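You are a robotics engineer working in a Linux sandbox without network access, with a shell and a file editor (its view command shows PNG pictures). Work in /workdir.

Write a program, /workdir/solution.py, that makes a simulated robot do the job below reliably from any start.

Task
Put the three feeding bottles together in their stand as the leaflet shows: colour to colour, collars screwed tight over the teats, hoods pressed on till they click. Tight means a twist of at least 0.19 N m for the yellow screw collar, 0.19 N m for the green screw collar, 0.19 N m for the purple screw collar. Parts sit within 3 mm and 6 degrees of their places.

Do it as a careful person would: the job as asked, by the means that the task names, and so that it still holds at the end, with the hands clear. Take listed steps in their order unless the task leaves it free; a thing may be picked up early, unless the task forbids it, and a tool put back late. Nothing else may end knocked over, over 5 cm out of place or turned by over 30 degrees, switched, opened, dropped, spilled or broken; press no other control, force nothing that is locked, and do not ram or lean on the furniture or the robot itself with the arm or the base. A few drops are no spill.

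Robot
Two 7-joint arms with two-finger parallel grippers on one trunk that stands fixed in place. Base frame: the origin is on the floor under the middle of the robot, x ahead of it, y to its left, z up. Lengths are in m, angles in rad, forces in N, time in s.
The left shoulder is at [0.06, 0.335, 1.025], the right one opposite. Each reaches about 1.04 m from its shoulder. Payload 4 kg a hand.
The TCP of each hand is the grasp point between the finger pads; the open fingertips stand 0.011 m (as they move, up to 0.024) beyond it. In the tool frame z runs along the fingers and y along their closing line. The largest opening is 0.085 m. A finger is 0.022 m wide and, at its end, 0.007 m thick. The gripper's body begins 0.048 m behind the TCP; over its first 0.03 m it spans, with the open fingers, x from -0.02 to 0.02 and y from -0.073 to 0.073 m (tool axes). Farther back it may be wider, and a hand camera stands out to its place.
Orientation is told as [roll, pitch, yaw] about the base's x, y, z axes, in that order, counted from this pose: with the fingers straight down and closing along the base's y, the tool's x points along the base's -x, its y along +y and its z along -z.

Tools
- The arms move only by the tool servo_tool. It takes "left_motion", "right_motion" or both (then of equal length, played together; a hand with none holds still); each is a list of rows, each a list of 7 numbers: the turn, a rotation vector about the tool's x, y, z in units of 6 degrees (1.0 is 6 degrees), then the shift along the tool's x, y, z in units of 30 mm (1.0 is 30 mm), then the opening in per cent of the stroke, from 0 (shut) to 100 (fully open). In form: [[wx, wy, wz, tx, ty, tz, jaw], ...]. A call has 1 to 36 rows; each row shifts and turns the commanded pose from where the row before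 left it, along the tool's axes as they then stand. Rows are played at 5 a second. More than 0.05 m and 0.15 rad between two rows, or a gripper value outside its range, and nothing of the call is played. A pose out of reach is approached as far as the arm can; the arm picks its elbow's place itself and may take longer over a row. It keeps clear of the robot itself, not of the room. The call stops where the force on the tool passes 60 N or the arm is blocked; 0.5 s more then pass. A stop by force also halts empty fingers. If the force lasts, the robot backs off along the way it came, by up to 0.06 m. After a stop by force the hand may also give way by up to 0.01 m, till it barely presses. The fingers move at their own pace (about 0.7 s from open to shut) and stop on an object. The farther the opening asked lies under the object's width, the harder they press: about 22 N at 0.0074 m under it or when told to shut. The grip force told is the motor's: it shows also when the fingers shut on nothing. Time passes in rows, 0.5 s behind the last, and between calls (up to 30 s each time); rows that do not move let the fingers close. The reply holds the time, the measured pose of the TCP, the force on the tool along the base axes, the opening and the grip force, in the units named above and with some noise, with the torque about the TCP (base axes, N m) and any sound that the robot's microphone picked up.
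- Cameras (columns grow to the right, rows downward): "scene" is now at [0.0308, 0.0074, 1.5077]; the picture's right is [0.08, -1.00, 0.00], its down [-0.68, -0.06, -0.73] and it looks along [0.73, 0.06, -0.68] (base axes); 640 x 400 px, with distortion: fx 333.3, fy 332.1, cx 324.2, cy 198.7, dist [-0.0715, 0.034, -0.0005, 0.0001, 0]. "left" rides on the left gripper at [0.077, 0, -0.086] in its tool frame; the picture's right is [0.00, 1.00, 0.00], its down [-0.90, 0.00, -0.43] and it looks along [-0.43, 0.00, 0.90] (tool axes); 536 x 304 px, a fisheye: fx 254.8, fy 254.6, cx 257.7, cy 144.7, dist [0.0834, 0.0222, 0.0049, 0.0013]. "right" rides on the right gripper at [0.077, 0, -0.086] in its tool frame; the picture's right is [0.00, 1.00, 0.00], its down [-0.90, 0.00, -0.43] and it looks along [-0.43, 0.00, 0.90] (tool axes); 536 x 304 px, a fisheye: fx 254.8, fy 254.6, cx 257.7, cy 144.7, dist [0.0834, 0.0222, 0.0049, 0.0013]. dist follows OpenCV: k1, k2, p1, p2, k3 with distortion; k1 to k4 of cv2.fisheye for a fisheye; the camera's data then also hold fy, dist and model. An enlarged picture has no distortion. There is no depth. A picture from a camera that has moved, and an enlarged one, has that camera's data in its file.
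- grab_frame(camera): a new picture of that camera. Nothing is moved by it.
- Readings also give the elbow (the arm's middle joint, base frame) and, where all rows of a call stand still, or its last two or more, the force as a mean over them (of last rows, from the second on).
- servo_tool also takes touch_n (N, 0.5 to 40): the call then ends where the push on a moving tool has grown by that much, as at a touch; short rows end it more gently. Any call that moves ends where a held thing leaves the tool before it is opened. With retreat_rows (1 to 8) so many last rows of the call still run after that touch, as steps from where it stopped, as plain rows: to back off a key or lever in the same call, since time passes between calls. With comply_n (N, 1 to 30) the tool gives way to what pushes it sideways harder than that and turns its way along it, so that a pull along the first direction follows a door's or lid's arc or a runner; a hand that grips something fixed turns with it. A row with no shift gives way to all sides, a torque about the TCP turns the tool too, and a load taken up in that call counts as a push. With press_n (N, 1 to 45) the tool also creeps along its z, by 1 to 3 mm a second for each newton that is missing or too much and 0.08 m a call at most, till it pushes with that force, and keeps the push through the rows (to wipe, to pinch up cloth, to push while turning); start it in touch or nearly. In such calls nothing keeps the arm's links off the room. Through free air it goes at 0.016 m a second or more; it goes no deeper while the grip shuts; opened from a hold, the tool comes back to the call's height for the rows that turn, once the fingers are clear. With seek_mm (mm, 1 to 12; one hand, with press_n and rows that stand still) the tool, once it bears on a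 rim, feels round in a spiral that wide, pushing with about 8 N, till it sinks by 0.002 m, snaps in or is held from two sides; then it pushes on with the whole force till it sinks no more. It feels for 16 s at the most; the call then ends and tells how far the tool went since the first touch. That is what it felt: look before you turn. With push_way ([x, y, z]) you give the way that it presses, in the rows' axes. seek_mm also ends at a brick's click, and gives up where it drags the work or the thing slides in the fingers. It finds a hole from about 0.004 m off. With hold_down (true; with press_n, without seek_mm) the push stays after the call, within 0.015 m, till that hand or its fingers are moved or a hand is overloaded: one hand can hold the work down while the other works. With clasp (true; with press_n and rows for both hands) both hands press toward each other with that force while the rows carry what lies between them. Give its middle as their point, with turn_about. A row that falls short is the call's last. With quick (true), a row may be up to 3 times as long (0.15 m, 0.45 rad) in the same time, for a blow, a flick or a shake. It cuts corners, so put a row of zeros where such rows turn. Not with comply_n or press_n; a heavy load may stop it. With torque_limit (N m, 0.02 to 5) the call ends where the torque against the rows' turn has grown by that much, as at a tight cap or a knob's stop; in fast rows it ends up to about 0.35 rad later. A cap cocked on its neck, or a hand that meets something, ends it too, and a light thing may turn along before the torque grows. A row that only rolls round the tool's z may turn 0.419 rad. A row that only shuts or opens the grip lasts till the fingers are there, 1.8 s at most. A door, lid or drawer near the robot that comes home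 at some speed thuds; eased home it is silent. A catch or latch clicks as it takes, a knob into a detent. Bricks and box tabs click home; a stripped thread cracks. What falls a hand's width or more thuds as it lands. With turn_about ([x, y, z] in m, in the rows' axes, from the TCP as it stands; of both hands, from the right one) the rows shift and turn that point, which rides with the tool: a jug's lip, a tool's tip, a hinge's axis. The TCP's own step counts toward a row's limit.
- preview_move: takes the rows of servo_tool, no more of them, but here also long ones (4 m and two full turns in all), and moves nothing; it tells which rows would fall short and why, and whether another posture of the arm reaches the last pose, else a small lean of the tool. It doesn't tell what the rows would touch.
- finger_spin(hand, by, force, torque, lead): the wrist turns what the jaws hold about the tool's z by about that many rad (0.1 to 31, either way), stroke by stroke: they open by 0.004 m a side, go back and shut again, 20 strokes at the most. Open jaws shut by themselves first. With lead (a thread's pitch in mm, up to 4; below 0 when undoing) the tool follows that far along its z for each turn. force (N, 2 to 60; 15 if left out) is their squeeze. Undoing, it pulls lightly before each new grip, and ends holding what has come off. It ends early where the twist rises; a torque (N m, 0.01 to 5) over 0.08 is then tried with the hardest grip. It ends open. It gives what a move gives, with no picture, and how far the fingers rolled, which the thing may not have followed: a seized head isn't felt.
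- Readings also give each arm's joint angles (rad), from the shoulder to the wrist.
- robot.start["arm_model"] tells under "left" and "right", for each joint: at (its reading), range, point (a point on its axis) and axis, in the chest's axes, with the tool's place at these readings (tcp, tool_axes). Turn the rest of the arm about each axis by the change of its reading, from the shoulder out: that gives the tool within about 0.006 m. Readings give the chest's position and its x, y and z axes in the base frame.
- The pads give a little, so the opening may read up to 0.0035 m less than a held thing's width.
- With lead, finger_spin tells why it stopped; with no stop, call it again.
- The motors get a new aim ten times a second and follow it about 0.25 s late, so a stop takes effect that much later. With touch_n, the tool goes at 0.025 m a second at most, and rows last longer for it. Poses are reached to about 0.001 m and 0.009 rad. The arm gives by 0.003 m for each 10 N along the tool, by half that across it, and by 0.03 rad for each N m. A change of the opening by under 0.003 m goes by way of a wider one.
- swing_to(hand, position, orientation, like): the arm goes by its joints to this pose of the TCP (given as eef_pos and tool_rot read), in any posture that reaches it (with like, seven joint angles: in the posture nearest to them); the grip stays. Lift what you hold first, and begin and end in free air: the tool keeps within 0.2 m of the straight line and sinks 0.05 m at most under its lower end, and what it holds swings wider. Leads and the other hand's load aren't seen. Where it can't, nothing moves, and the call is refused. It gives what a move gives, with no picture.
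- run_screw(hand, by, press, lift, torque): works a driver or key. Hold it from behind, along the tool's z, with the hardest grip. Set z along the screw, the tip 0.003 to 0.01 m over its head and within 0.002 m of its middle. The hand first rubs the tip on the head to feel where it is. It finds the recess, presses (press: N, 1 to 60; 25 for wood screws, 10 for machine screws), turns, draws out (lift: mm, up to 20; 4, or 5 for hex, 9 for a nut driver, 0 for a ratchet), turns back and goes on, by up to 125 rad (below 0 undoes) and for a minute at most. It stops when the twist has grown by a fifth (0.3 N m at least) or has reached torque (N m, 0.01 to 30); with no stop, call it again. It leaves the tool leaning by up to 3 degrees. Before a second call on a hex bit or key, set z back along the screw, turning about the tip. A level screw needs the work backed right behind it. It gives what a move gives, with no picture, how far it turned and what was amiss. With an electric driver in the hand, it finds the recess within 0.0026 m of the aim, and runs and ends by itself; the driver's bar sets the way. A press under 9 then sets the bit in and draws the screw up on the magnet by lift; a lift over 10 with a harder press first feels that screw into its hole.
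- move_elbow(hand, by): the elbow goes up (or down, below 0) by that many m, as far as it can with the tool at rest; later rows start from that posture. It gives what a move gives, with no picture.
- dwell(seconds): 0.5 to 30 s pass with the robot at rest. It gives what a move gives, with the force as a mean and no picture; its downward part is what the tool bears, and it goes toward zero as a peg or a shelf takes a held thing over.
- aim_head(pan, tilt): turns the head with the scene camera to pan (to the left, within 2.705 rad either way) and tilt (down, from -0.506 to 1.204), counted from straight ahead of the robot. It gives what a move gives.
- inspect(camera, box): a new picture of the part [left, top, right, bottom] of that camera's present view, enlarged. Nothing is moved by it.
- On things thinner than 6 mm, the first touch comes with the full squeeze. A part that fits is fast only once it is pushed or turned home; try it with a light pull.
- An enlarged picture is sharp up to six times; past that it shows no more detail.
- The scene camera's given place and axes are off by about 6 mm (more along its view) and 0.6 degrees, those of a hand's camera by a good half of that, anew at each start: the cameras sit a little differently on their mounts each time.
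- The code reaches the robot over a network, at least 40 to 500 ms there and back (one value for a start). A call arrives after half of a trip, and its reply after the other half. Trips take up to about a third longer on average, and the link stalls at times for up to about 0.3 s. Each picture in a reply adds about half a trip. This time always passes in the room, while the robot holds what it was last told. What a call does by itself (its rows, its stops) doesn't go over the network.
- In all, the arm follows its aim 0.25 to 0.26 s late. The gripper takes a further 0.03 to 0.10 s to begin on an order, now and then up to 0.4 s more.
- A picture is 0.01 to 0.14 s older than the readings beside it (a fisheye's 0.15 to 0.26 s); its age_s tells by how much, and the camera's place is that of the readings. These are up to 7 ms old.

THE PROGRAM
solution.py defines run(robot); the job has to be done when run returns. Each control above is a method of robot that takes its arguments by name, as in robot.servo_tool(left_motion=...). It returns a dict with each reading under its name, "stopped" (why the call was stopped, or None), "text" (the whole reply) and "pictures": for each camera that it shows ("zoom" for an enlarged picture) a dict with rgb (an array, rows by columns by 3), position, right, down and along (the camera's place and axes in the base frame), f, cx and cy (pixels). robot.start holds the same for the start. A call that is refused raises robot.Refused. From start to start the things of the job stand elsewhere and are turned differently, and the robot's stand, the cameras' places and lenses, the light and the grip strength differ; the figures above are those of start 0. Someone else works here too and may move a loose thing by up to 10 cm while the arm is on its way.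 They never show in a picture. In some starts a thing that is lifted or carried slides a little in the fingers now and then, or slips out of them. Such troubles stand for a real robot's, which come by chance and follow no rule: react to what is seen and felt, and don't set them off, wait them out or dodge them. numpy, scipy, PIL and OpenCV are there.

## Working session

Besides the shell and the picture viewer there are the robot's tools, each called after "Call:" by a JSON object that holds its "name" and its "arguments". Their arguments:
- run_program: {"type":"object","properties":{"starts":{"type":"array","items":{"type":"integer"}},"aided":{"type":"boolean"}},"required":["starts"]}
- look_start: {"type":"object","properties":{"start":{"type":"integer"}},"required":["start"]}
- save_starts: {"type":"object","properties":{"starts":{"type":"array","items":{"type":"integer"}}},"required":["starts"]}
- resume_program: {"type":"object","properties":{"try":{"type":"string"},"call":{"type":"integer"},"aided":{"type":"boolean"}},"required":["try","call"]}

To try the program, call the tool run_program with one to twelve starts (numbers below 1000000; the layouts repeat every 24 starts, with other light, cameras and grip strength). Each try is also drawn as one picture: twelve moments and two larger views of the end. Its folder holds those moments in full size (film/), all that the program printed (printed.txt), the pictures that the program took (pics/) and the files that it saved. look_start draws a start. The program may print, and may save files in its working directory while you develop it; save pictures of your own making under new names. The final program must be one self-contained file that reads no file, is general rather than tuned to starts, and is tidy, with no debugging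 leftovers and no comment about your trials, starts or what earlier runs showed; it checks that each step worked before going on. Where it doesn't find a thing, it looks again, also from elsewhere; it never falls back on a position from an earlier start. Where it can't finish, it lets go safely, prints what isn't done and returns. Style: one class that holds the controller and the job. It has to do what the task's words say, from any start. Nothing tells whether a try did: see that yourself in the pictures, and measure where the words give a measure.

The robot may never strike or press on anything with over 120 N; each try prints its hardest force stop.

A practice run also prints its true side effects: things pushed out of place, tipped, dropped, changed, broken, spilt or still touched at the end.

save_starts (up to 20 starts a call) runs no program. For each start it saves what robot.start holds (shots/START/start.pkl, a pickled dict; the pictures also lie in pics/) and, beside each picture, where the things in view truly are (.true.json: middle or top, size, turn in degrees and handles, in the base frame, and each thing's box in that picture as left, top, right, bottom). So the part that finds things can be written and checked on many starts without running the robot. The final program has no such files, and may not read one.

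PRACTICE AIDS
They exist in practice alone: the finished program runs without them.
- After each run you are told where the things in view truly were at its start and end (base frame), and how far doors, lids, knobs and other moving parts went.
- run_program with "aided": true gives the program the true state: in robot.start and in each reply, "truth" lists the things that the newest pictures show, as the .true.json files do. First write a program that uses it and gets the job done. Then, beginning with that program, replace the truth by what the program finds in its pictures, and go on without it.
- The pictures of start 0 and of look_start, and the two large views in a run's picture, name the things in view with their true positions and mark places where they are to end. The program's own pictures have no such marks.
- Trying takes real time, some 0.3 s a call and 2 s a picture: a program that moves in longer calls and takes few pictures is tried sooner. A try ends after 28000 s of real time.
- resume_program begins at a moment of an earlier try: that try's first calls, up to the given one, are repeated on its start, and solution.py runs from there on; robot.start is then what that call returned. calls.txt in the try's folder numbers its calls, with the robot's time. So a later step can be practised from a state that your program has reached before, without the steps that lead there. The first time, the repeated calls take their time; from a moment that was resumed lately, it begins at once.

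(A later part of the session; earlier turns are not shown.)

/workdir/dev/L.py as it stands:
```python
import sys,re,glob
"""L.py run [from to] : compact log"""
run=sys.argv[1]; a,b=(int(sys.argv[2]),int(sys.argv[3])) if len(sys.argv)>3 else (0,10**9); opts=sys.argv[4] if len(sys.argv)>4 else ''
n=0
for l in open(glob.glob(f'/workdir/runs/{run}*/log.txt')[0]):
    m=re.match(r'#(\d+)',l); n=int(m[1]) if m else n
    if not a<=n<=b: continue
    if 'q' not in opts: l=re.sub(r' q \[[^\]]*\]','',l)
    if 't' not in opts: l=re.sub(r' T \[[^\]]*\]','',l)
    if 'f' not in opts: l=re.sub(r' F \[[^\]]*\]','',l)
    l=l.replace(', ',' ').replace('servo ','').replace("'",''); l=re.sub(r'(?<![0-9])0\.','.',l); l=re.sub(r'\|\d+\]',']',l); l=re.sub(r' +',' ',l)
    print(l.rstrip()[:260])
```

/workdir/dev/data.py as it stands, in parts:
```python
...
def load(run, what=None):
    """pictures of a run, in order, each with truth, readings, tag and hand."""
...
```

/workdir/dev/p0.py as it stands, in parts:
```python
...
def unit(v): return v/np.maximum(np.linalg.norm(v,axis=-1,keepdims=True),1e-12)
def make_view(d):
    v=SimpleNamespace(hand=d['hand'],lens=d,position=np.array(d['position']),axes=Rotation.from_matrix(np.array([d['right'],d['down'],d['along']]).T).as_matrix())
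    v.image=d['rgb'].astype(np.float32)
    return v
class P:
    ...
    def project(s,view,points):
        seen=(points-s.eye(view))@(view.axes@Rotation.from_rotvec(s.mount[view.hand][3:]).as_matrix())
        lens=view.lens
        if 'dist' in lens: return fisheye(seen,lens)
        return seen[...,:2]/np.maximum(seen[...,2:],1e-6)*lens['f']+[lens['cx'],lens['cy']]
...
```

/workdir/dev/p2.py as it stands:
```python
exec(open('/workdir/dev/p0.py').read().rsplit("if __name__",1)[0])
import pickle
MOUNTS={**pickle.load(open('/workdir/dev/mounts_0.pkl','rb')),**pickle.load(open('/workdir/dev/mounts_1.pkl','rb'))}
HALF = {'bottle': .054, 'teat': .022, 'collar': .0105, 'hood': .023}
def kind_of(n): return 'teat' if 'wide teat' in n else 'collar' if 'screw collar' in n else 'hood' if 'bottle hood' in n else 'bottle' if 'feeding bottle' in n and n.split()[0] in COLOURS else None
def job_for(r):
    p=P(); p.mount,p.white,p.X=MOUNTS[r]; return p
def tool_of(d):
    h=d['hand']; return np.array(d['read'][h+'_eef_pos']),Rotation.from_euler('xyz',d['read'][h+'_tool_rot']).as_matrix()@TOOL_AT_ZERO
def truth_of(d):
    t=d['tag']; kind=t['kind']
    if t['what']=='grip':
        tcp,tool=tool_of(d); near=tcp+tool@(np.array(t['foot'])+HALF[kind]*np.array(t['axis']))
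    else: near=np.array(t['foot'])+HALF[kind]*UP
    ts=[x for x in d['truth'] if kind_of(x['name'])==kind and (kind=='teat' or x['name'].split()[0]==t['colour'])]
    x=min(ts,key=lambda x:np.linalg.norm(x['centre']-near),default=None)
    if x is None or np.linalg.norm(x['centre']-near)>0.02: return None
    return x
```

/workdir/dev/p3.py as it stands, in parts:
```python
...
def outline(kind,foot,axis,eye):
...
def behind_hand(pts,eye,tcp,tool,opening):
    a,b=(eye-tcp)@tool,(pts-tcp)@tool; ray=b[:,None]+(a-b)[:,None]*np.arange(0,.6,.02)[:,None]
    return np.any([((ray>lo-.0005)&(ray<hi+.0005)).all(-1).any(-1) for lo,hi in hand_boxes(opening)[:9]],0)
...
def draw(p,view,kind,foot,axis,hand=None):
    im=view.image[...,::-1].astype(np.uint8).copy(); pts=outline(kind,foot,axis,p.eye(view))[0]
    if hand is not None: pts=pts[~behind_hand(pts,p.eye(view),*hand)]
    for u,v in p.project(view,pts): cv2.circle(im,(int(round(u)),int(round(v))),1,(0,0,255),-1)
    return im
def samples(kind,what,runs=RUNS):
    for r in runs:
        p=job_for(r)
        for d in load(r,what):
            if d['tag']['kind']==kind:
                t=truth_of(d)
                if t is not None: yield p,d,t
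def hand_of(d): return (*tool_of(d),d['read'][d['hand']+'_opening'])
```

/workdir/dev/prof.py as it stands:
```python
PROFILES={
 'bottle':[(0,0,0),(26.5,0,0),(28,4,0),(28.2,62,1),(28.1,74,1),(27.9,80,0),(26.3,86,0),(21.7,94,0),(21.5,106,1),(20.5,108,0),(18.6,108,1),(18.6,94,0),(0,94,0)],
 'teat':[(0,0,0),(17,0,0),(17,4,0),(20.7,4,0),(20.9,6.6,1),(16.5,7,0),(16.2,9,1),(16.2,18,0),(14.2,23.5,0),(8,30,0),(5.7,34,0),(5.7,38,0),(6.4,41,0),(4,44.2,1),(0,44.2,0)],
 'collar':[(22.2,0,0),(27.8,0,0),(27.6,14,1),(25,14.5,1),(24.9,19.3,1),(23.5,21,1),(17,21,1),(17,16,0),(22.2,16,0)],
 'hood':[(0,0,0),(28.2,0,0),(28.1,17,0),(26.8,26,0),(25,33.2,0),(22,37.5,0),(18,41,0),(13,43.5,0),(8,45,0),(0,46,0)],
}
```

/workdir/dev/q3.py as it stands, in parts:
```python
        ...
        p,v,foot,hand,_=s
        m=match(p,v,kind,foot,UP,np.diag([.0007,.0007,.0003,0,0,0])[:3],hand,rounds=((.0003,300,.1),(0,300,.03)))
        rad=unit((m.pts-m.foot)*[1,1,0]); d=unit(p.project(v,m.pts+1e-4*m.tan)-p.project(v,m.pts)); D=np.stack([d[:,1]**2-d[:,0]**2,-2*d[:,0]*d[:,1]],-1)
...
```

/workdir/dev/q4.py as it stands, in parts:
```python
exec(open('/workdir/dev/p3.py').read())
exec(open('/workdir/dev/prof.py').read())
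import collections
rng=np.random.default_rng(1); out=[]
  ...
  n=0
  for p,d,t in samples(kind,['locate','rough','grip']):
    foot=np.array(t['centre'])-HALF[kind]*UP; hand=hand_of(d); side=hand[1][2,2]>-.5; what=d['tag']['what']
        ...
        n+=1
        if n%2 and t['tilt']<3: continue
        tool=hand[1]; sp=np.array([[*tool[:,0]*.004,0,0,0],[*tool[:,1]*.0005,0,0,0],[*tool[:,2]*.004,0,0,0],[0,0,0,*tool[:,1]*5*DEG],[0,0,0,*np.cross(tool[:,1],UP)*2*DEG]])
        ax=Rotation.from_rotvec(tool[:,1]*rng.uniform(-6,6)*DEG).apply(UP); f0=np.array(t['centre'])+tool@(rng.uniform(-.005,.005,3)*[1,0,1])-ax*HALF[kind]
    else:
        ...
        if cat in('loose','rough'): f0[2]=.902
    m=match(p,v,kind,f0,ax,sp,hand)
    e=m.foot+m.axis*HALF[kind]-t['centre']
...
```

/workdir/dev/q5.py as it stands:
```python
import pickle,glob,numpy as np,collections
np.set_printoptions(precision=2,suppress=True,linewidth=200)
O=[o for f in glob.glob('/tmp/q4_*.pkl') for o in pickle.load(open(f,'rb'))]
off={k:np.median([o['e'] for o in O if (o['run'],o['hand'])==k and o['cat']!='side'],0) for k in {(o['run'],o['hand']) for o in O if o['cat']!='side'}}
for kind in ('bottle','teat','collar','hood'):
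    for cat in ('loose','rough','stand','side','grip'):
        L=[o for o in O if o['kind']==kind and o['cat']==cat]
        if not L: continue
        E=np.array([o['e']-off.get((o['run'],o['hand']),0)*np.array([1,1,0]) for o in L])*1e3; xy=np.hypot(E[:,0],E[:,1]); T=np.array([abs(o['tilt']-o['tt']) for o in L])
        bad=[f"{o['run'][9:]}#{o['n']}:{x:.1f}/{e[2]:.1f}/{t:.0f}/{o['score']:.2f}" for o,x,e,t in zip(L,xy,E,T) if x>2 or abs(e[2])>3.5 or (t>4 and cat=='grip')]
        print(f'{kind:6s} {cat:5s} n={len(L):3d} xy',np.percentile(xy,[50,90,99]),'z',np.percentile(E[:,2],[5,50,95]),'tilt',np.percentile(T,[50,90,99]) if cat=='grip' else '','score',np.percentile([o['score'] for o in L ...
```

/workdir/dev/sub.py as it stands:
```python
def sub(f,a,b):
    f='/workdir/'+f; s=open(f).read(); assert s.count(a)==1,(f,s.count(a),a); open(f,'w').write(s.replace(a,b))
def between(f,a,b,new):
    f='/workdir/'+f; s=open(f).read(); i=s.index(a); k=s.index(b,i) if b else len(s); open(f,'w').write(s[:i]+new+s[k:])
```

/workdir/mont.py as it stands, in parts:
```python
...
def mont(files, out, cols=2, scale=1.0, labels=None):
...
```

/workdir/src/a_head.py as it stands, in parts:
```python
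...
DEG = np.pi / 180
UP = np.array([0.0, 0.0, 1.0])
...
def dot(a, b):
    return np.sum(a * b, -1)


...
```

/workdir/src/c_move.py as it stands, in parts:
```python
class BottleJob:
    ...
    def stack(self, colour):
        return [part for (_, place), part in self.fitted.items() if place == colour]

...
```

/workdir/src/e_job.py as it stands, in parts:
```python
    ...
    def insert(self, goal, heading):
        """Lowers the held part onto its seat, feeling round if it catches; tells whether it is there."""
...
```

View /workdir/view/b.png

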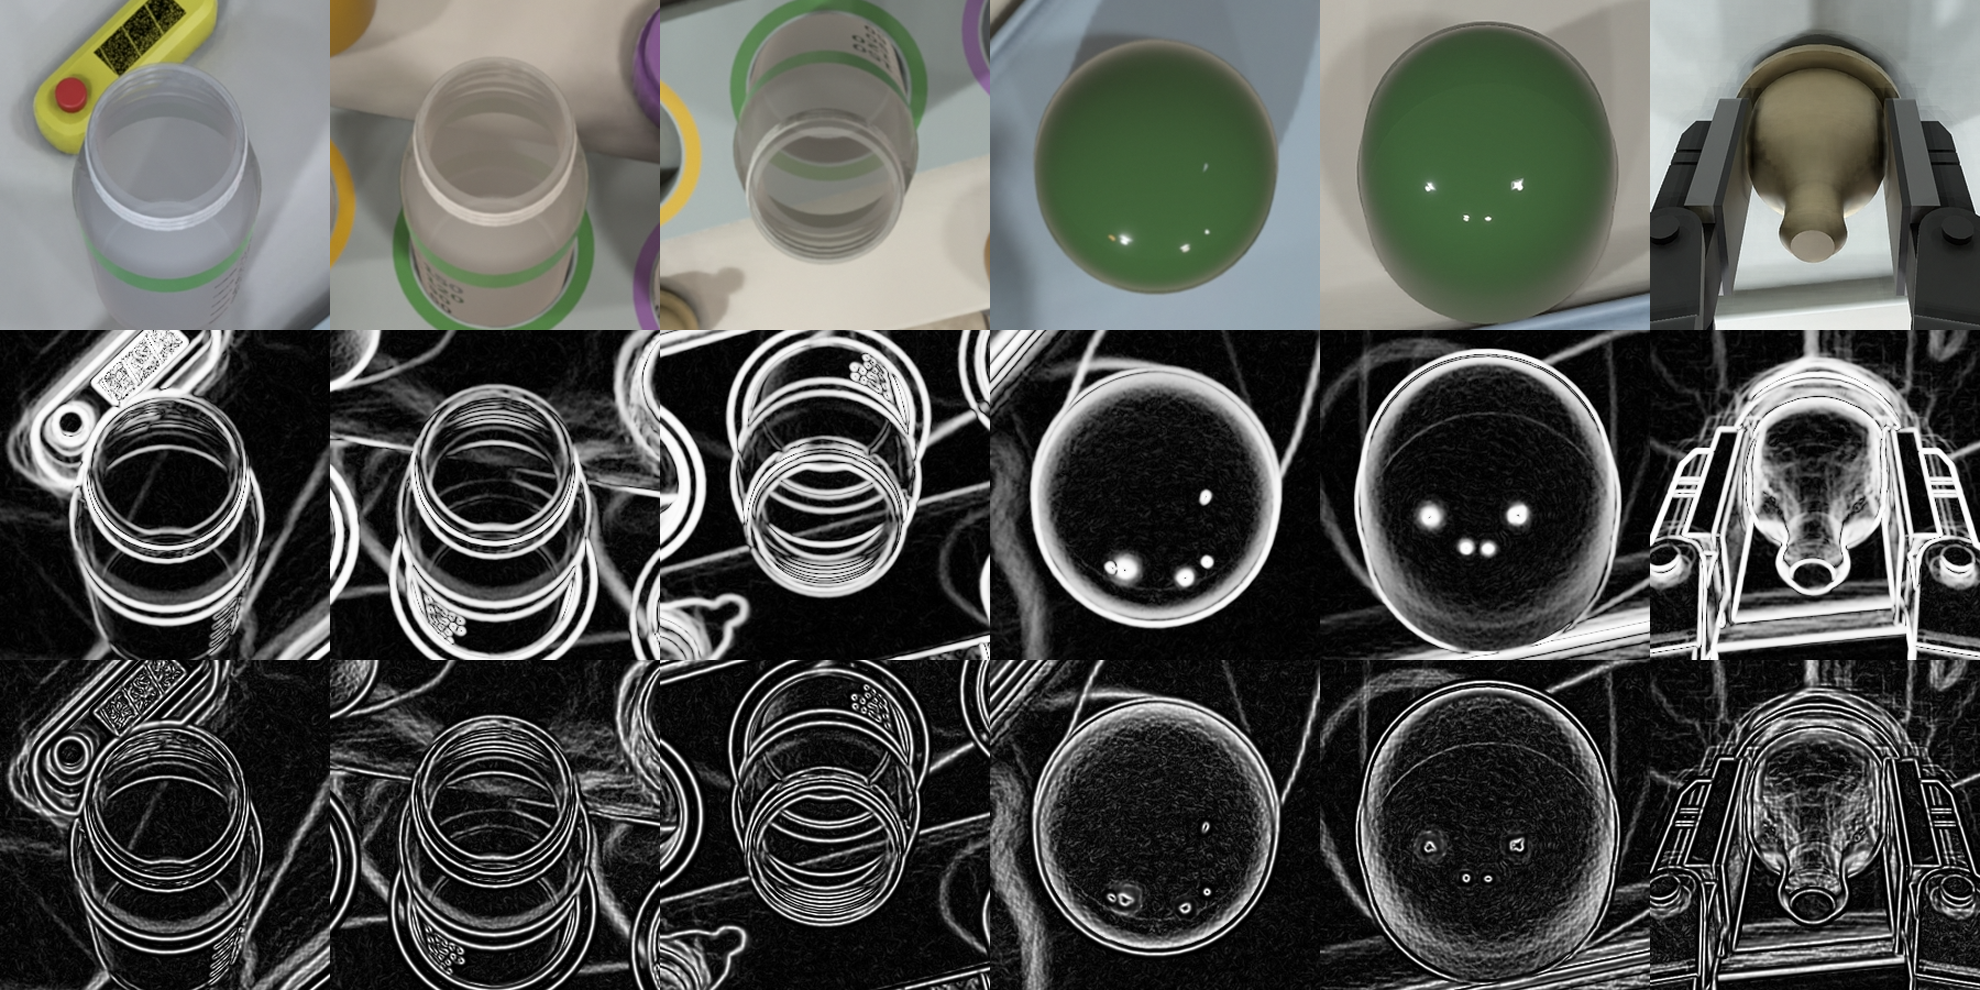

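```bash
cd /workdir && cat > dev/p4.py <<'EOF'
exec(open('/workdir/dev/p3.py').read())
exec(open('/workdir/dev/prof.py').read())
import os
G0=float(os.environ.get('G0',.003)); PRIOR=float(os.environ.get('PRIOR',.004))
def field(p,view):
    rgb=np.sqrt(view.image/p.white[view.hand].astype(np.float32)+0.02)
    mix=np.array([[1/3,1/3,1/3],[CW*.5,-CW*.5,0],[CW*.3,CW*.3,-CW*.6]],np.float32)
    im=cv2.GaussianBlur(rgb@mix.T,(0,0),1.0); gy,gx=np.gradient(im,axis=(0,1))
    f=np.stack([(gx*gx-gy*gy).sum(-1),2*(gx*gy).sum(-1)],-1); g=np.sqrt((gx*gx+gy*gy).sum(-1))+1e-6
    ridge=np.maximum(g-0.8*cv2.GaussianBlur(g,(0,0),2.5),0)
    return f*(ridge/(cv2.dilate(ridge,np.ones((5,5)))+G0)/g**2)[...,None]
ROUNDS=((.0012,3000,24),(.0008,20,24),(.0006,20,12),(.0004,30,6),(.0002,60,2),(.0001,100,1),(.00005,100,1))
def match(p,view,kind,foot,axis,spread,hand=None,rounds=ROUNDS,floor=0):
    eye=p.eye(view); F0=getattr(view,'field',None)
    if F0 is None: F0=view.field=field(p,view)
    pivot=foot+axis*HALF[kind]; px=view.lens['f']/np.linalg.norm(pivot-eye); rng=np.random.default_rng(0); K=len(spread)
    def moved(x):
        tw=x@spread; R=Rotation.from_rotvec(tw[...,3:]).as_matrix(); return pivot+tw[...,:3]-R@pivot,R
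    def pixels(X):
        ts,Rs=moved(X); return p.project(view,ts[:,None]+local@np.swapaxes(Rs,1,2)).astype(np.float32)
    X=np.zeros((1,K))
    for blur,count,keep in rounds:
        t,R=moved(X[0]); pts,tan,ids=outline(kind,t+R@foot,R@axis,eye)
        ok=pts[:,2]>floor
        if hand is not None: ok&=~behind_hand(pts,eye,*hand)
        pts,tan,ids=pts[ok],tan[ok],ids[ok]; local=(pts-t)@R
        d=unit(p.project(view,pts+1e-4*tan)-p.project(view,pts)); D=np.stack([d[:,1]**2-d[:,0]**2,-2*d[:,0]*d[:,1]],-1)
        F=cv2.GaussianBlur(F0,(0,0),blur*px)
        def rate(X):
            resp=dot(cv2.remap(F,pixels(X),None,cv2.INTER_LINEAR),D); sc=resp.mean(1); return sc/max(sc.max(),1e-3)-PRIOR*(X**2).sum(1),resp
        J=dot(pixels(X[0]+0.1*np.eye(K))-pixels(X[:1]),d[:,::-1]*[1,-1])*10/(px*blur)
        step=np.linalg.cholesky(np.linalg.inv(J@J.T/len(pts)+np.eye(K)))
        if count>=1000:
            X=rng.normal(0,1.3,(count,K)); X[0]=0; X=X[np.argsort(-rate(X)[0])[:400]]; Z=X@np.linalg.inv(step).T; sel=[0]
            for i in range(1,len(X)):
                if len(sel)<keep and np.linalg.norm(Z[sel]-Z[i],axis=1).min()>1.2: sel.append(i)
            X=X[sel]; count=20
        for size in (.7,.4):
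            kids=X[:,None]+rng.normal(0,size,(len(X),count,K))@step.T; kids[:,0]=X
            tot=rate(kids.reshape(-1,K))[0].reshape(len(X),-1); X=kids[np.arange(len(X)),tot.argmax(1)][np.argsort(-tot.max(1))[:keep]]
    t,R=moved(X[0]); resp=rate(X[:1])[1][0]
    return SimpleNamespace(foot=t+R@foot,axis=R@axis,score=resp.mean(),x=X[0],pts=pts,tan=tan,ids=ids,resp=resp)
EOF
sed -i "1,2d" dev/q4.py dev/q3.py dev/q2.py && sed -i "1i exec(open('/workdir/dev/p4.py').read())" dev/q4.py dev/q3.py dev/q2.py && sed -i "s/rounds=((.0003,300,.1),(0,300,.03))/rounds=((.0004,200,1),(.0002,100,1),(.0001,100,1)),floor=.931 if .906<foot[2]<.92 else 0/" dev/q3.py dev/q2.py && sed -i "s/m=match(p,v,kind,f0,ax,sp,hand)/m=match(p,v,kind,f0,ax,sp,hand,floor=.931 if .906<foot[2]<.92 else 0)/" dev/q4.py
(python3 dev/q2.py bottle; python3 dev/q3.py bottle) > /tmp/a0 & (python3 dev/q3.py collar; python3 dev/q3.py teat;  python3 dev/q3.py hood) > /tmp/a1; wait; cat /tmp/a0 /tmp/a1
```

```text
199
bottle 2 (28.1, 2.25) n 20 now 0.56 best 0.57 (28.1, 1.75) r only 28.2
bottle 3 (28.3, 62.75) n 57 now 0.64 best 0.65 (28.3, 63.0) r only 28.3
bottle 4 (28.2, 75.5) n 41 now 0.62 best 0.64 (28.2, 75.75) r only 28.1
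bottle 5 (28.2, 78.0) n 20 now 0.59 best 0.61 (28.4, 76.75) r only 28.2
bottle 6 (26.6, 84.25) n 8 now 0.47 best 0.48 (26.9, 83.0) r only 26.6
bottle 7 (21.9, 95.0) n 4 now 0.38 best 0.41 (22.0, 95.0) r only 22.0
bottle 8 (21.5, 106.0) n 56 now 0.38 best 0.38 (21.5, 106.0) r only 21.5
bottle 9 (20.7, 107.5) n 13 now 0.33 best 0.33 (20.7, 107.5) r only 20.7
bottle 10 (18.6, 108.0) n 58 now 0.4 best 0.4 (18.6, 108.0) r only 18.6
collar 0 (22.0, 0.25) n 14 now 0.29 best 0.29 (21.9, 0.5) r only 22.0
collar 1 (28.0, 0.5) n 30 now 0.44 best 0.44 (28.0, 0.5) r only 28.0
collar 2 (27.6, 14.0) n 82 now 0.55 best 0.55 (27.6, 14.0) r only 27.6
collar 3 (25.0, 16.25) n 53 now 0.52 best 0.57 (25.0, 17.5) r only 25.0
collar 4 (24.9, 19.3) n 77 now 0.59 best 0.59 (24.9, 19.3) r only 24.9
collar 5 (23.5, 21.0) n 78 now 0.55 best 0.55 (23.5, 21.0) r only 23.5
collar 6 (17.0, 21.0) n 56 now 0.66 best 0.66 (17.0, 21.0) r only 17.0
collar 7 (17.0, 16.0) n 36 now 0.6 best 0.6 (17.0, 16.0) r only 17.0
teat 3 (20.7, 3.75) n 14 now 0.69 best 0.69 (20.7, 3.75) r only 20.7
teat 4 (20.9, 6.35) n 56 now 0.7 best 0.7 (20.9, 6.35) r only 20.9
teat 6 (16.3, 10.0) n 28 now 0.6 best 0.6 (16.3, 10.25) r only 16.3
teat 7 (16.2, 18.25) n 29 now 0.7 best 0.7 (16.2, 18.25) r only 16.2
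teat 8 (14.1, 23.75) n 5 now 0.62 best 0.62 (14.1, 23.75) r only 14.1
teat 12 (6.4, 41.25) n 18 now 0.44 best 0.44 (6.4, 41.25) r only 6.4
teat 13 (4.0, 44.2) n 13 now 0.51 best 0.51 (4.0, 44.2) r only 4.0
hood 1 (28.2, -0.25) n 22 now 0.75 best 0.75 (28.2, -0.25) r only 28.2
hood 2 (28.1, 17.5) n 37 now 0.69 best 0.69 (28.1, 17.5) r only 28.1
hood 3 (26.5, 27.0) n 13 now 0.7 best 0.75 (26.1, 28.75) r only 26.4
hood 4 (25.1, 33.2) n 32 now 0.78 best 0.78 (25.1, 33.2) r only 25.1
```

View /workdir/view/rz_bottle.png

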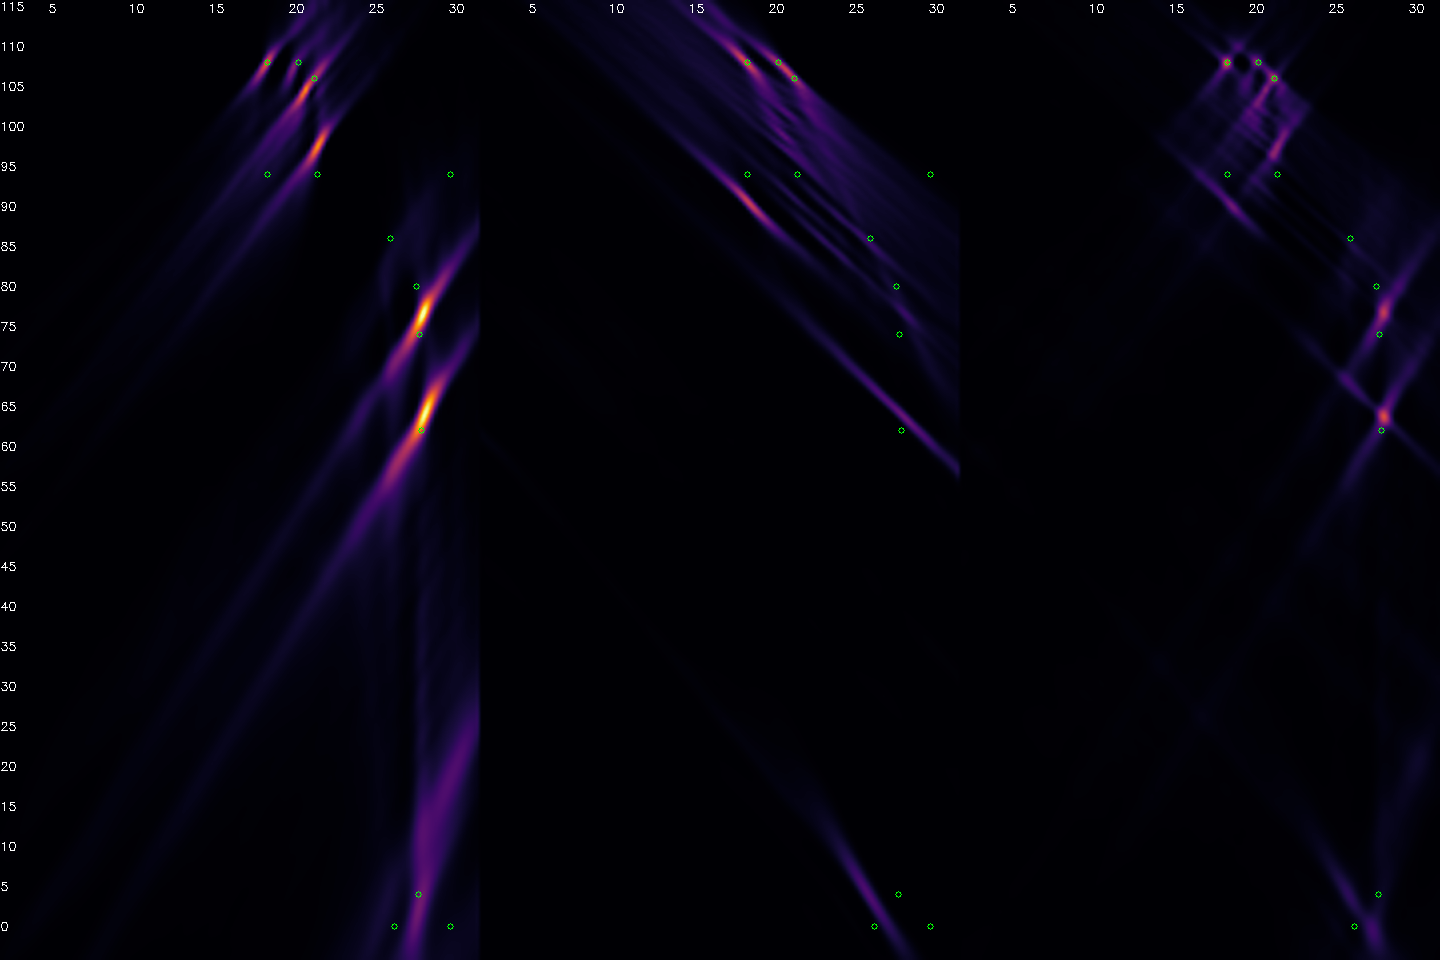

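```bash
cd /workdir && cat > dev/prof.py <<'EOF'
PROFILES={
 'bottle':[(0,0,0),(27.8,0,0),(28.2,64,1),(28.3,76.3,1),(28.1,78,0),(26.5,84.5,0),(20.5,93,0),(21.7,98,1),(21.5,106,1),(20.5,108,0),(18.5,108,1),(18.5,90,0),(24,80,0),(0,80,0)],
 'teat':[(0,0,0),(17,0,0),(17,4,0),(20.7,4,0),(20.9,6.4,1),(16.5,7,0),(16.3,10,1),(16.2,18.2,0),(14.1,23.7,0),(8,30,0),(5.7,34,0),(5.7,38,0),(6.4,41.2,0),(4,44.2,1),(0,44.2,0)],
 'collar':[(22,0,0),(27.9,0,0),(27.6,14,1),(25,14,0),(24.9,19.3,1),(23.5,21,1),(17,21,1),(17,16,0),(22,16,0)],
 'hood':[(0,0,0),(28.2,0,0),(28.1,17.5,0),(26.4,27.5,0),(25.1,33.2,0),(22,37.5,0),(18,41,0),(13,43.5,0),(8,45,0),(0,46,0)],
}
EOF
python3 dev/q3.py bottle & python3 dev/q3.py hood; wait; rm -f /tmp/q4_*; time (python3 dev/q4.py bottle hood & python3 dev/q4.py collar teat; wait); python3 dev/q5.py
```

```text
hood 1 (28.2, -0.25) n 22 now 0.75 best 0.75 (28.2, -0.25) r only 28.2
hood 2 (28.1, 17.5) n 38 now 0.7 best 0.7 (28.1, 17.5) r only 28.1
hood 3 (26.0, 29.25) n 12 now 0.77 best 0.79 (25.7, 30.5) r only 26.0
hood 4 (25.1, 33.2) n 31 now 0.78 best 0.78 (25.1, 33.2) r only 25.1
bottle 1 (28.0, 1.5) n 20 now 0.56 best 0.57 (28.1, 2.25) r only 28.0
bottle 2 (28.3, 63.75) n 59 now 0.66 best 0.66 (28.3, 63.75) r only 28.3
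bottle 3 (28.3, 76.8) n 49 now 0.66 best 0.66 (28.3, 76.8) r only 28.3
bottle 4 (28.2, 77.5) n 7 now 0.64 best 0.65 (28.3, 77.0) r only 28.2
bottle 5 (26.6, 84.0) n 9 now 0.43 best 0.44 (26.5, 84.5) r only 26.6
bottle 7 (21.8, 98.0) n 36 now 0.47 best 0.48 (21.9, 98.25) r only 21.8
bottle 8 (21.5, 106.0) n 55 now 0.37 best 0.37 (21.4, 106.0) r only 21.4
bottle 9 (20.6, 107.75) n 14 now 0.33 best 0.34 (20.9, 107.25) r only 20.6
bottle 10 (18.5, 108.0) n 57 now 0.42 best 0.42 (18.5, 108.0) r only 18.5
bottle 11 (18.5, 91.0) n 17 now 0.41 best 0.41 (18.5, 91.0) r only 18.5
bottle loose n= 50 xy [0.27 0.63 0.92] z [-0.49  0.05  0.62] tilt  score [0.43 0.49 0.53] 0
bottle rough n= 48 xy [0.35 0.76 1.9 ] z [-2.55  0.5   1.06] tilt  score [0.35 0.4  0.47] 3 3#50:2.0/-4.1/0/0.42 4#40:1.6/-3.8/0/0.35 6#42:1.8/-4.3/0/0.41
bottle stand n= 92 xy [0.41 0.62 0.77] z [-0.3   0.25  0.77] tilt  score [0.5  0.53 0.56] 0
bottle side  n= 62 xy [0.63 1.25 1.51] z [-0.02  0.45  1.47] tilt  score [0.26 0.27 0.32] 0
bottle grip  n=122 xy [0.5  0.98 1.79] z [-0.2   0.39  0.9 ] tilt [0.26 1.45 2.84] score [0.4  0.43 0.51] 0
teat   loose n= 47 xy [0.36 0.69 0.91] z [-1.   -0.25  0.63] tilt  score [0.6  0.64 0.7 ] 0
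teat   rough n= 45 xy [0.33 0.59 0.74] z [-0.28  0.1   0.62] tilt  score [0.59 0.62 0.65] 0
teat   stand n= 91 xy [0.47 0.81 9.86] z [-0.55  0.15  1.13] tilt  score [0.01 0.47 0.66] 4 2#268:17.5/1.4/0/0.02 2#274:7.9/4.5/0/0.01 2#280:9.0/3.1/5/0.02 7#285:2.5/1.7/9/0.37
teat   grip  n=115 xy [0.57 4.17 7.73] z [-1.64 -0.13  2.36] tilt [ 0.41  6.97 18.53] score [0.22 0.24 0.51] 20 0#142:1.5/1.8/8/0.40 8#130:7.3/2.3/7/0.27 8#184:4.9/2.5/1/0.30 19#214:4.2/-0.1/8/0.32 2#159:5.4/1.4/2/0.22 2#186:4.6/0.3/19/0.23
collar loose n= 62 xy [0.31 0.61 0.83] z [-0.05  0.49  1.09] tilt  score [0.58 0.59 0.65] 0
collar rough n= 62 xy [0.33 0.63 0.93] z [0.43 0.74 1.13] tilt  score [0.5  0.52 0.59] 0
collar stand n=137 xy [0.44 0.8  1.21] z [-0.7  -0.04  0.65] tilt  score [0.37 0.41 0.5 ] 0
collar side  n= 61 xy [0.68 1.18 1.46] z [-0.6  -0.14  0.53] tilt  score [0.23 0.29 0.39] 0
collar grip  n= 93 xy [0.44 0.68 0.84] z [-0.5   0.22  0.75] tilt [0.36 0.66 1.01] score [0.38 0.41 0.56] 0
hood   loose n= 35 xy [0.54 0.81 1.98] z [-4.82 -0.52  0.12] tilt  score [0.44 0.54 0.75] 3 0#1323:0.6/-4.7/0/0.54 4#545:2.4/-6.2/0/0.53 23#529:1.2/-5.1/0/0.44
hood   rough n= 35 xy [1.31 2.11 2.88] z [-5.89 -3.24  0.43] tilt  score [0.48 0.48 0.63] 9 0#1354:2.9/-9.0/0/0.48 1#2085:1.8/-4.1/0/0.67 1#2112:2.0/-4.1/0/0.54 19#1701:2.2/-9.7/0/0.48 19#1729:2.7/-3.9/0/0.51 3#470:2.8/-4.5/0/0.50
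hood   stand n= 33 xy [1.03 2.49 3.34] z [-5.08 -3.57  0.25] tilt  score [0.38 0.42 0.48] 17 0#1375:2.9/-3.6/0/0.48 0#1402:3.5/-5.4/0/0.40 1#2106:1.0/-4.9/0/0.66 1#2133:2.6/-4.5/0/0.50 19#1750:2.8/-4.3/0/0.49 19#1777:1.7/-3.8/0/0.44
hood   grip  n= 68 xy [1.64 3.19 5.04] z [-7.88 -5.08  0.59] tilt [ 2.57  7.6  11.13] score [0.4  0.41 0.53] 56 0#1335:4.8/-4.8/2/0.40 0#1342:3.2/-5.1/2/0.41 0#1363:1.6/-3.7/0/0.47 0#1390:1.1/-3.6/6/0.53 0#1397:1.9/-3.8/4/0.54 1#2094:2.2/-7.8/6/0.44
real	7m7.866s
user	11m54.386s
sys	0m35.333s
```

```bash
cd /workdir && cat > dev/q7.py <<'EOF'
exec(open('/workdir/dev/p4.py').read())
O=[o for f in glob.glob('/tmp/q4_*.pkl') for o in pickle.load(open(f,'rb'))]
ims=[];lab=[]
for kind,cat,N in (('teat','grip',8),('hood','grip',4)):
  L=[o for o in O if o['kind']==kind and o['cat']==cat and (np.linalg.norm(o['e'])>.004 or abs(o['tilt']-o['tt'])>5)]
  for o in L[::len(L)//N][:N]:
    d=[d for d in load(o['run'],['grip']) if d['n']==o['n']][0]; p=job_for(o['run']); v=make_view(d)
    ims.append(draw(p,v,kind,o['foot'],o['axis'],hand_of(d))[90:420,100:430]); lab.append(f"{o['run'][9:]}#{o['n']} s{o['score']:.2f} tt{o['tt']}")
mont(ims,'/workdir/view/b.png',6,1.0,lab)
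EOF
python3 dev/q7.py
```

```text
(no output)
```

View /workdir/view/b.png

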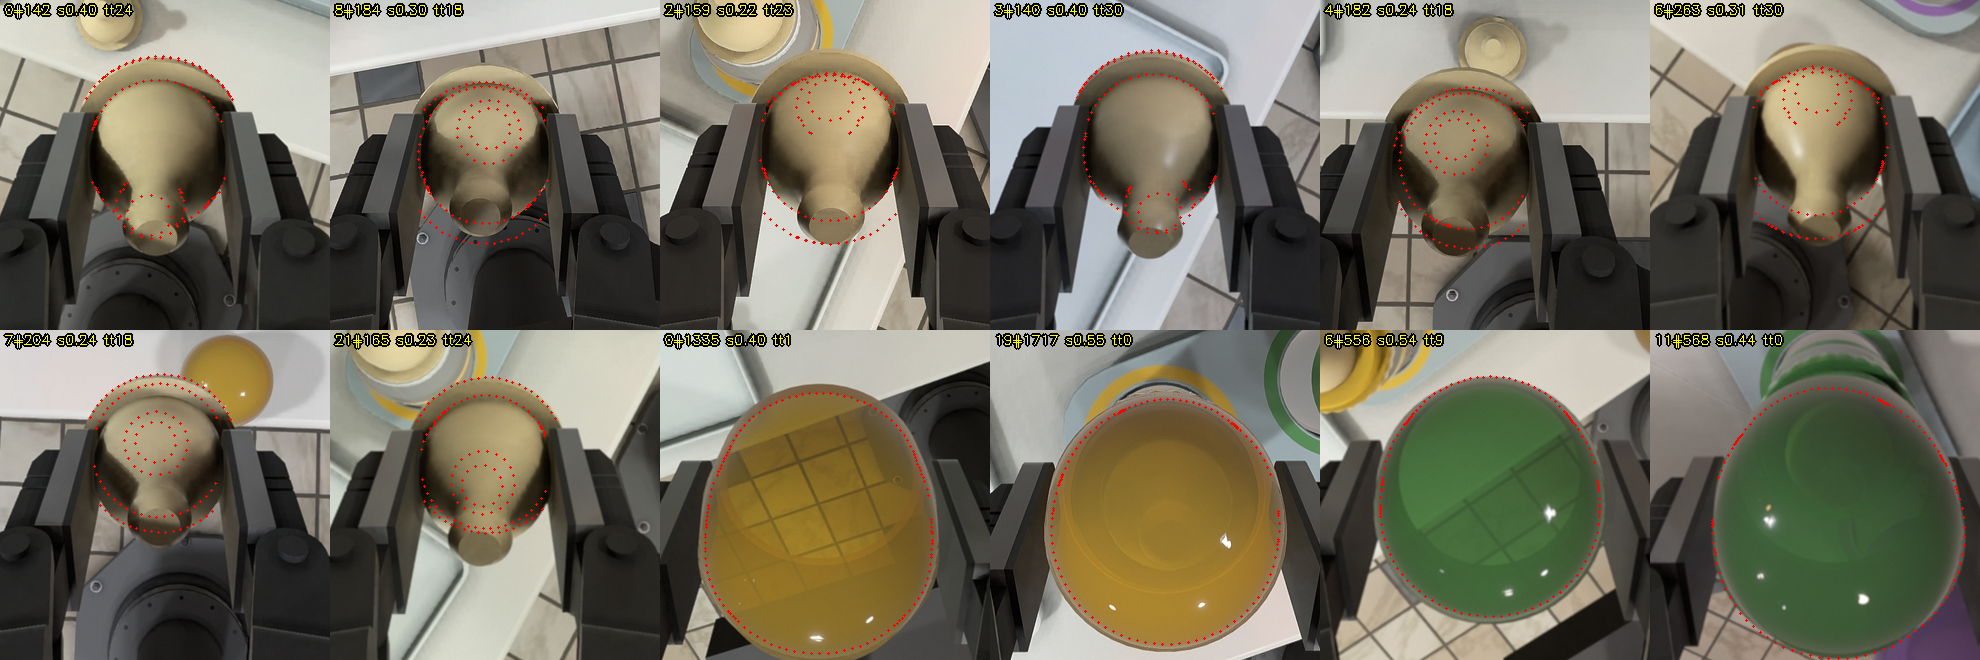

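```bash
cd /workdir && sed -i "s/ridge=np.maximum(g-0.8\*/ridge=np.maximum(g-SUP*/; s/^G0=/SUP=float(os.environ.get('SUP',1.0)); G0=/" dev/p4.py && python3 - <<'EOF'
import sys; sys.path.insert(0,'/workdir/dev')
from sub import *
sub('dev/q4.py',"rng.uniform(-6,6)*DEG).apply(UP)","rng.uniform(-6,6)*DEG).apply(tool@d['tag']['axis'])")
sub('dev/q4.py',"*np.cross(tool[:,1],UP)*2*DEG","*np.cross(tool[:,1],tool@d['tag']['axis'])*2*DEG")
sub('dev/q4.py',"if n%2 and t['tilt']<3: continue","if n%2 and 0: continue")
sub('dev/q4.py',"in samples(kind,['locate','rough','grip']):","in samples(kind,['locate','rough','grip'],RUNS[::int(os.environ.get('SKIP',1))]):")
EOF
rm -f /tmp/q4_*; time (python3 dev/q4.py hood & python3 dev/q4.py teat; wait); python3 dev/q5.py
```

```text
teat   loose n= 47 xy [0.37 0.8  1.  ] z [-0.97 -0.3   0.66] tilt  score [0.54 0.58 0.66] 0
teat   rough n= 45 xy [0.36 0.6  0.8 ] z [-0.27  0.11  0.59] tilt  score [0.52 0.55 0.6 ] 0
teat   stand n= 91 xy [0.44 0.76 8.57] z [-0.59  0.11  0.74] tilt  score [0.   0.41 0.61] 4 2#268:14.8/-4.5/0/0.01 2#274:7.7/1.9/0/0.00 2#280:7.9/2.3/5/0.01 7#285:2.1/1.5/9/0.32
teat   grip  n=185 xy [0.55 1.12 1.52] z [-0.89 -0.21  0.65] tilt [0.31 0.61 1.57] score [0.33 0.38 0.46] 0
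hood   loose n= 35 xy [0.49 0.85 0.92] z [-1.08 -0.33  0.23] tilt  score [0.48 0.63 0.69] 1 0#1323:0.8/-5.2/0/0.48
hood   rough n= 35 xy [0.46 0.86 1.51] z [-2.55  0.12  0.49] tilt  score [0.47 0.55 0.69] 0
hood   stand n= 33 xy [0.54 1.02 1.29] z [-1.54  0.16  0.75] tilt  score [0.34 0.4  0.59] 0
hood   grip  n=135 xy [0.52 0.88 1.29] z [-0.33  0.45  1.04] tilt [ 0.64  8.26 10.59] score [0.44 0.52 0.65] 25 1#2094:0.4/-0.4/8/0.61 1#2097:0.8/0.1/7/0.63 1#2101:0.2/-0.5/8/0.63 1#2151:0.2/-0.0/9/0.63 19#77:0.8/-0.6/9/0.57 19#1765:0.6/0.3/9/0.65
real	2m11.223s
user	3m26.478s
sys	0m8.185s
```

```bash
cd /workdir && for r in runs/018* runs/019*; do grep -E "NOTE FIT|MOVED|LOST|SLID" $r/log.txt | grep -B1 -E "MOVED|LOST|SLID" | grep -v '^--' | cut -c1-110 | sed "s|^|${r:9} |" | head -12; done | head -90; python3 dev/L.py 019_start4 52 70 f
```

```text
start1 NOTE FIT purple hood right cost 2.4 pick [ 0.7154 -0.3783  0.9318 -0.944   0.5236] put [ 0.573  -0.0731  1.044
start1 MOVED yellow feeding bottle [0.717 0.022 0.908] [0.72  0.031 0.908] 0
start1 MOVED wide teat [ 0.575 -0.084  1.012] [ 0.576 -0.071  1.012] 0
start1 MOVED wide teat [ 0.646 -0.034  1.012] [ 0.648 -0.019  1.012] 0
start1 MOVED wide teat [0.719 0.017 1.012] [0.719 0.031 1.012] 0
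start1 GRIP hood [ 0.4 -0.5 -1.4] tilt 10 expected 10.4 SLID
start19 NOTE FIT green teat left cost 0.5 pick [0.6421 0.3996 0.938  0.1105 0.3142] put [ 0.6565  0.0417  1.046  -0.45
start19 LOST teat None [0.664, 0.335, 0.926]
start19 MOVED wide teat [0.646 0.4   0.904] [0.664 0.335 0.904] 0
start19 NOTE FIT green collar right cost 1.2 pick [ 0.6289 -0.151   0.9279  0.3128  0.3142] put [0.6576 0.0368 1.0319 
start19 GRIP collar [ 2.4  0.1 -0.3] tilt 0 expected 0.0 SLID
start19 NOTE FIT yellow hood left cost 1.7 pick [ 0.7175  0.3444  0.9316 -0.6882  0.4189] put [ 0.6519  0.1275  1.0447
start19 MOVED wide teat [0.66  0.128 1.012] [0.655 0.124 1.012] 0
start8 NOTE FIT green collar right cost 0.1 pick [ 0.5128 -0.1671  0.9265  0.7054  0.1047] put [0.5217 0.026  1.0305 
start8 MOVED purple bottle hood [ 0.602 -0.338  0.904] [ 0.605 -0.333  0.904] 0
start10 NOTE FIT green collar left cost 1.2 pick [0.5195 0.0003 0.9242 0.5972 0.4189] put [ 0.6068  0.0921  1.0322 -0.
start10 GRIP collar [-1.5  0.1  0.7] tilt 0 expected 0.2 SLID
start11 NOTE FIT yellow teat left cost 1.9 pick [0.7304 0.4038 0.9341 0.4539 0.5236] put [ 0.6744  0.0561  1.0461 -0.4
start11 LOST teat None [0.747, 0.353, 0.922]
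start11 MOVED wide teat [0.735 0.406 0.9  ] [0.747 0.353 0.9  ] 0
start13 NOTE FIT yellow bottle left cost 1.9 pick [0.7778 0.5198 0.9767 0.6028 0.4189] put [ 0.6562  0.2287  0.9847 -0
start13 GRIP bottle [-0.6 -0.2  3.3] tilt 4 expected 4.0 SLID
start2 NOTE FIT green collar left cost 0.1 pick [ 0.4819 -0.1098  0.9275 -0.8119  0.1047] put [ 0.5597  0.092   1.030
start2 GRIP collar [ 1.2 -0.4  0.8] tilt 17 expected 0.3 SLID
start2 GRIP collar [ 1.   0.3 -1.2] tilt 19 expected 0.1 SLID
start2 GRIP collar [ 0.1 -0.5  1. ] tilt 22 expected 0.2 SLID
start21 NOTE FIT purple bottle left cost 0.9 pick [0.6256 0.4201 0.9807 0.5008 0.4189] put [ 0.562  -0.0476  0.9847 -0
start21 LOST bottle purple [0.569, 0.411, 0.958]
start21 MOVED purple feeding bottle [0.629 0.422 0.904] [0.569 0.411 0.904] 0
start23 NOTE FIT yellow bottle left cost 0.3 pick [ 0.6393  0.33    0.9798 -0.0086  0.2094] put [0.6782 0.1854 0.9838 
start23 GRIP bottle [-3.9 -0.1  3.8] tilt 2 expected 0.4 SLID
start23 NOTE FIT green bottle left cost 0.9 pick [ 0.5555  0.1286  0.9758 -0.3946  0.2094] put [ 0.6662  0.1005  0.983
start23 GRIP bottle [1.3 0.3 0.3] tilt 0 expected 0.4 SLID
start3 NOTE FIT green bottle left cost 0.9 pick [ 0.6542  0.2386  0.9767 -0.1608  0.4189] put [ 0.5564  0.1414  0.984
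start3 LOST bottle green [0.666, 0.141, 0.954]
start3 MOVED green feeding bottle [0.658 0.238 0.9  ] [0.666 0.141 0.9  ] 0
start3 NOTE FIT yellow hood left cost 1.2 pick [ 0.564  -0.04    0.929  -0.8142  0.    ] put [ 0.56    0.228   1.042 
start3 GRIP hood [ 2.1 -0.2  0. ] tilt 1 expected 0.0 SLID
start3 GRIP hood [-1.5  0.2 -0. ] tilt 1 expected 0.4 SLID
start3 GRIP hood [ 1.3  0.3 -0.9] tilt 1 expected 0.8 SLID
start6 NOTE FIT green teat left cost 0.0 pick [0.465  0.304  0.9317 0.6217 0.    ] put [ 0.56    0.197   1.0437 -0.26
start6 GRIP teat [-1.4  0.1 -0.1] tilt 30 expected 30.0 SLID
start7 NOTE FIT yellow teat left cost 4.5 pick [ 0.7093  0.1052  0.9335 -0.8668  0.2094] put [ 0.6071  0.1295  1.0455
start7 GRIP teat [-2.6 -0.6  7.7] tilt 20 expected 18.1 SLID
start7 GRIP teat [ 0.2 -1.  -0. ] tilt 9 expected 0.1 SLID
start7 GRIP teat [-0.1 -1.3  0.1] tilt 9 expected 0.2 SLID
start7 GRIP teat [ 0.4 -1.5  0.4] tilt 9 expected 0.2 SLID
start7 GRIP teat [-0.3 -0.5 -0.3] tilt 9 expected 0.2 SLID
start7 GRIP teat [-0.  -0.7 -0.1] tilt 9 expected 0.2 SLID
start7 GRIP teat [-0.7 -0.9  0.2] tilt 9 expected 0.2 SLID
start7 NOTE FIT purple teat left cost 1.9 pick [0.5414 0.5261 0.9341 1.2582 0.5236] put [ 0.6068 -0.0451  1.0461 -0.6
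start7 MOVED wide teat [0.611 0.128 1.014] [0.611 0.128 1.014] 9
start7 GRIP teat [-1.9 -0.2  1.3] tilt 1 expected 0.5 SLID
start7 NOTE FIT green teat left cost 0.3 pick [ 0.5149  0.1439  0.9335 -0.7497  0.2094] put [0.6058 0.0399 1.0455 0.0
#52 inspect {camera: left box: [93 31 421 304]}
GRIP bottle [-.4 -.4 .5] tilt 0 expected .0
#53 [100.6] l n=3 [.6554 .1298 1.015] h-19.2 l24.2 r.1 F [-.8 .0 -.6] o .056 g 33.4 {touch_n: 4}
#54 [101.6] l n=2 [.6555 .13 1.0111] h-19.2 l24.2 r.1 F [-.6 .5 -.3] o .056 g 34.1 {touch_n: 4}
#55 [103.6] l n=19 [.6536 .1286 1.0054] h-19.2 l24.3 r.0 F [-.6 .0 -.1] o .056 g 33.8 {touch_n: 3} stopped in row 7 (left hand): the force on the tool changed by as much as was asked; the c
#56 inspect {camera: left box: [93 31 421 304]}
GRIP bottle [-.2 -. . ] tilt 0 expected .1
#57 [104.9] l n=2 [.6529 .1284 1.0218] h-19.2 l24.3 r.0 F [-.4 .4 .3] o .056 g 33.7
#58 [106.0] l n=2 [.657 .1287 1.0143] h-19.2 l24.2 r.1 F [-.4 .3 -.6] o .056 g 33.6 {touch_n: 4}
#59 [107.0] l n=2 [.657 .1302 1.0118] h-19.2 l24.2 r.1 F [.0 .7 .0] o .056 g 33.3 {touch_n: 4}
#60 [108.9] l n=19 [.6565 .1305 1.0058] h-19.2 l24.2 r.1 F [.3 -.6 .0] o .056 g 33.1 {touch_n: 3} stopped in row 7 (left hand): the force on the tool changed by as much as was asked; the c
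#61 inspect {camera: left box: [93 31 421 304]}
GRIP bottle [ .2 -.2 -.5] tilt 0 expected .1
#62 [110.3] l n=2 [.6566 .1311 1.0216] h-19.2 l24.3 r-.0 F [-.4 .0 -.6] o .056 g 33.6
#63 [111.3] l n=2 [.6546 .1295 1.0152] h-19.3 l24.2 r.1 F [.0 .4 -1.3] o .056 g 33.9 {touch_n: 4}
#64 [112.3] l n=2 [.6548 .1293 1.0113] h-19.3 l24.2 r.1 F [.0 .4 .3] o .056 g 33.0 {touch_n: 4}
#65 [117.0] l n=19 [.6551 .129 .9853] h-19.3 l24.2 r.1 F [.5 1.0 -.4] o .056 g 33.5 {touch_n: 3} stopped in row 19 (left hand): the force on the tool changed by as much as was asked; the
#66 inspect {camera: left box: [93 31 421 304]}
GRIP bottle [.5 .1 .2] tilt 0 expected .1
#67 [118.2] l n=1 [.6546 .1292 .985] h-19.3 l24.3 r.1 F [.6 .0 .1] o .0744 g .1
#68 [119.7] l n=4 [.6541 .1299 1.0152] h-19.3 l24.3 r.1 F [.2 -.7 -.5] o .0744 g .0
#69 [121.5] l n=6 [.6559 .1304 1.1188] h-19.2 l24.2 r.1 F [-.9 .2 -.2] o .0744 g .2
#70 [123.5] l n=6 [.5278 .1229 1.1202] h.9 l29.9 r.1 F [-.8 .0 -.3] o .0744 g .1
```

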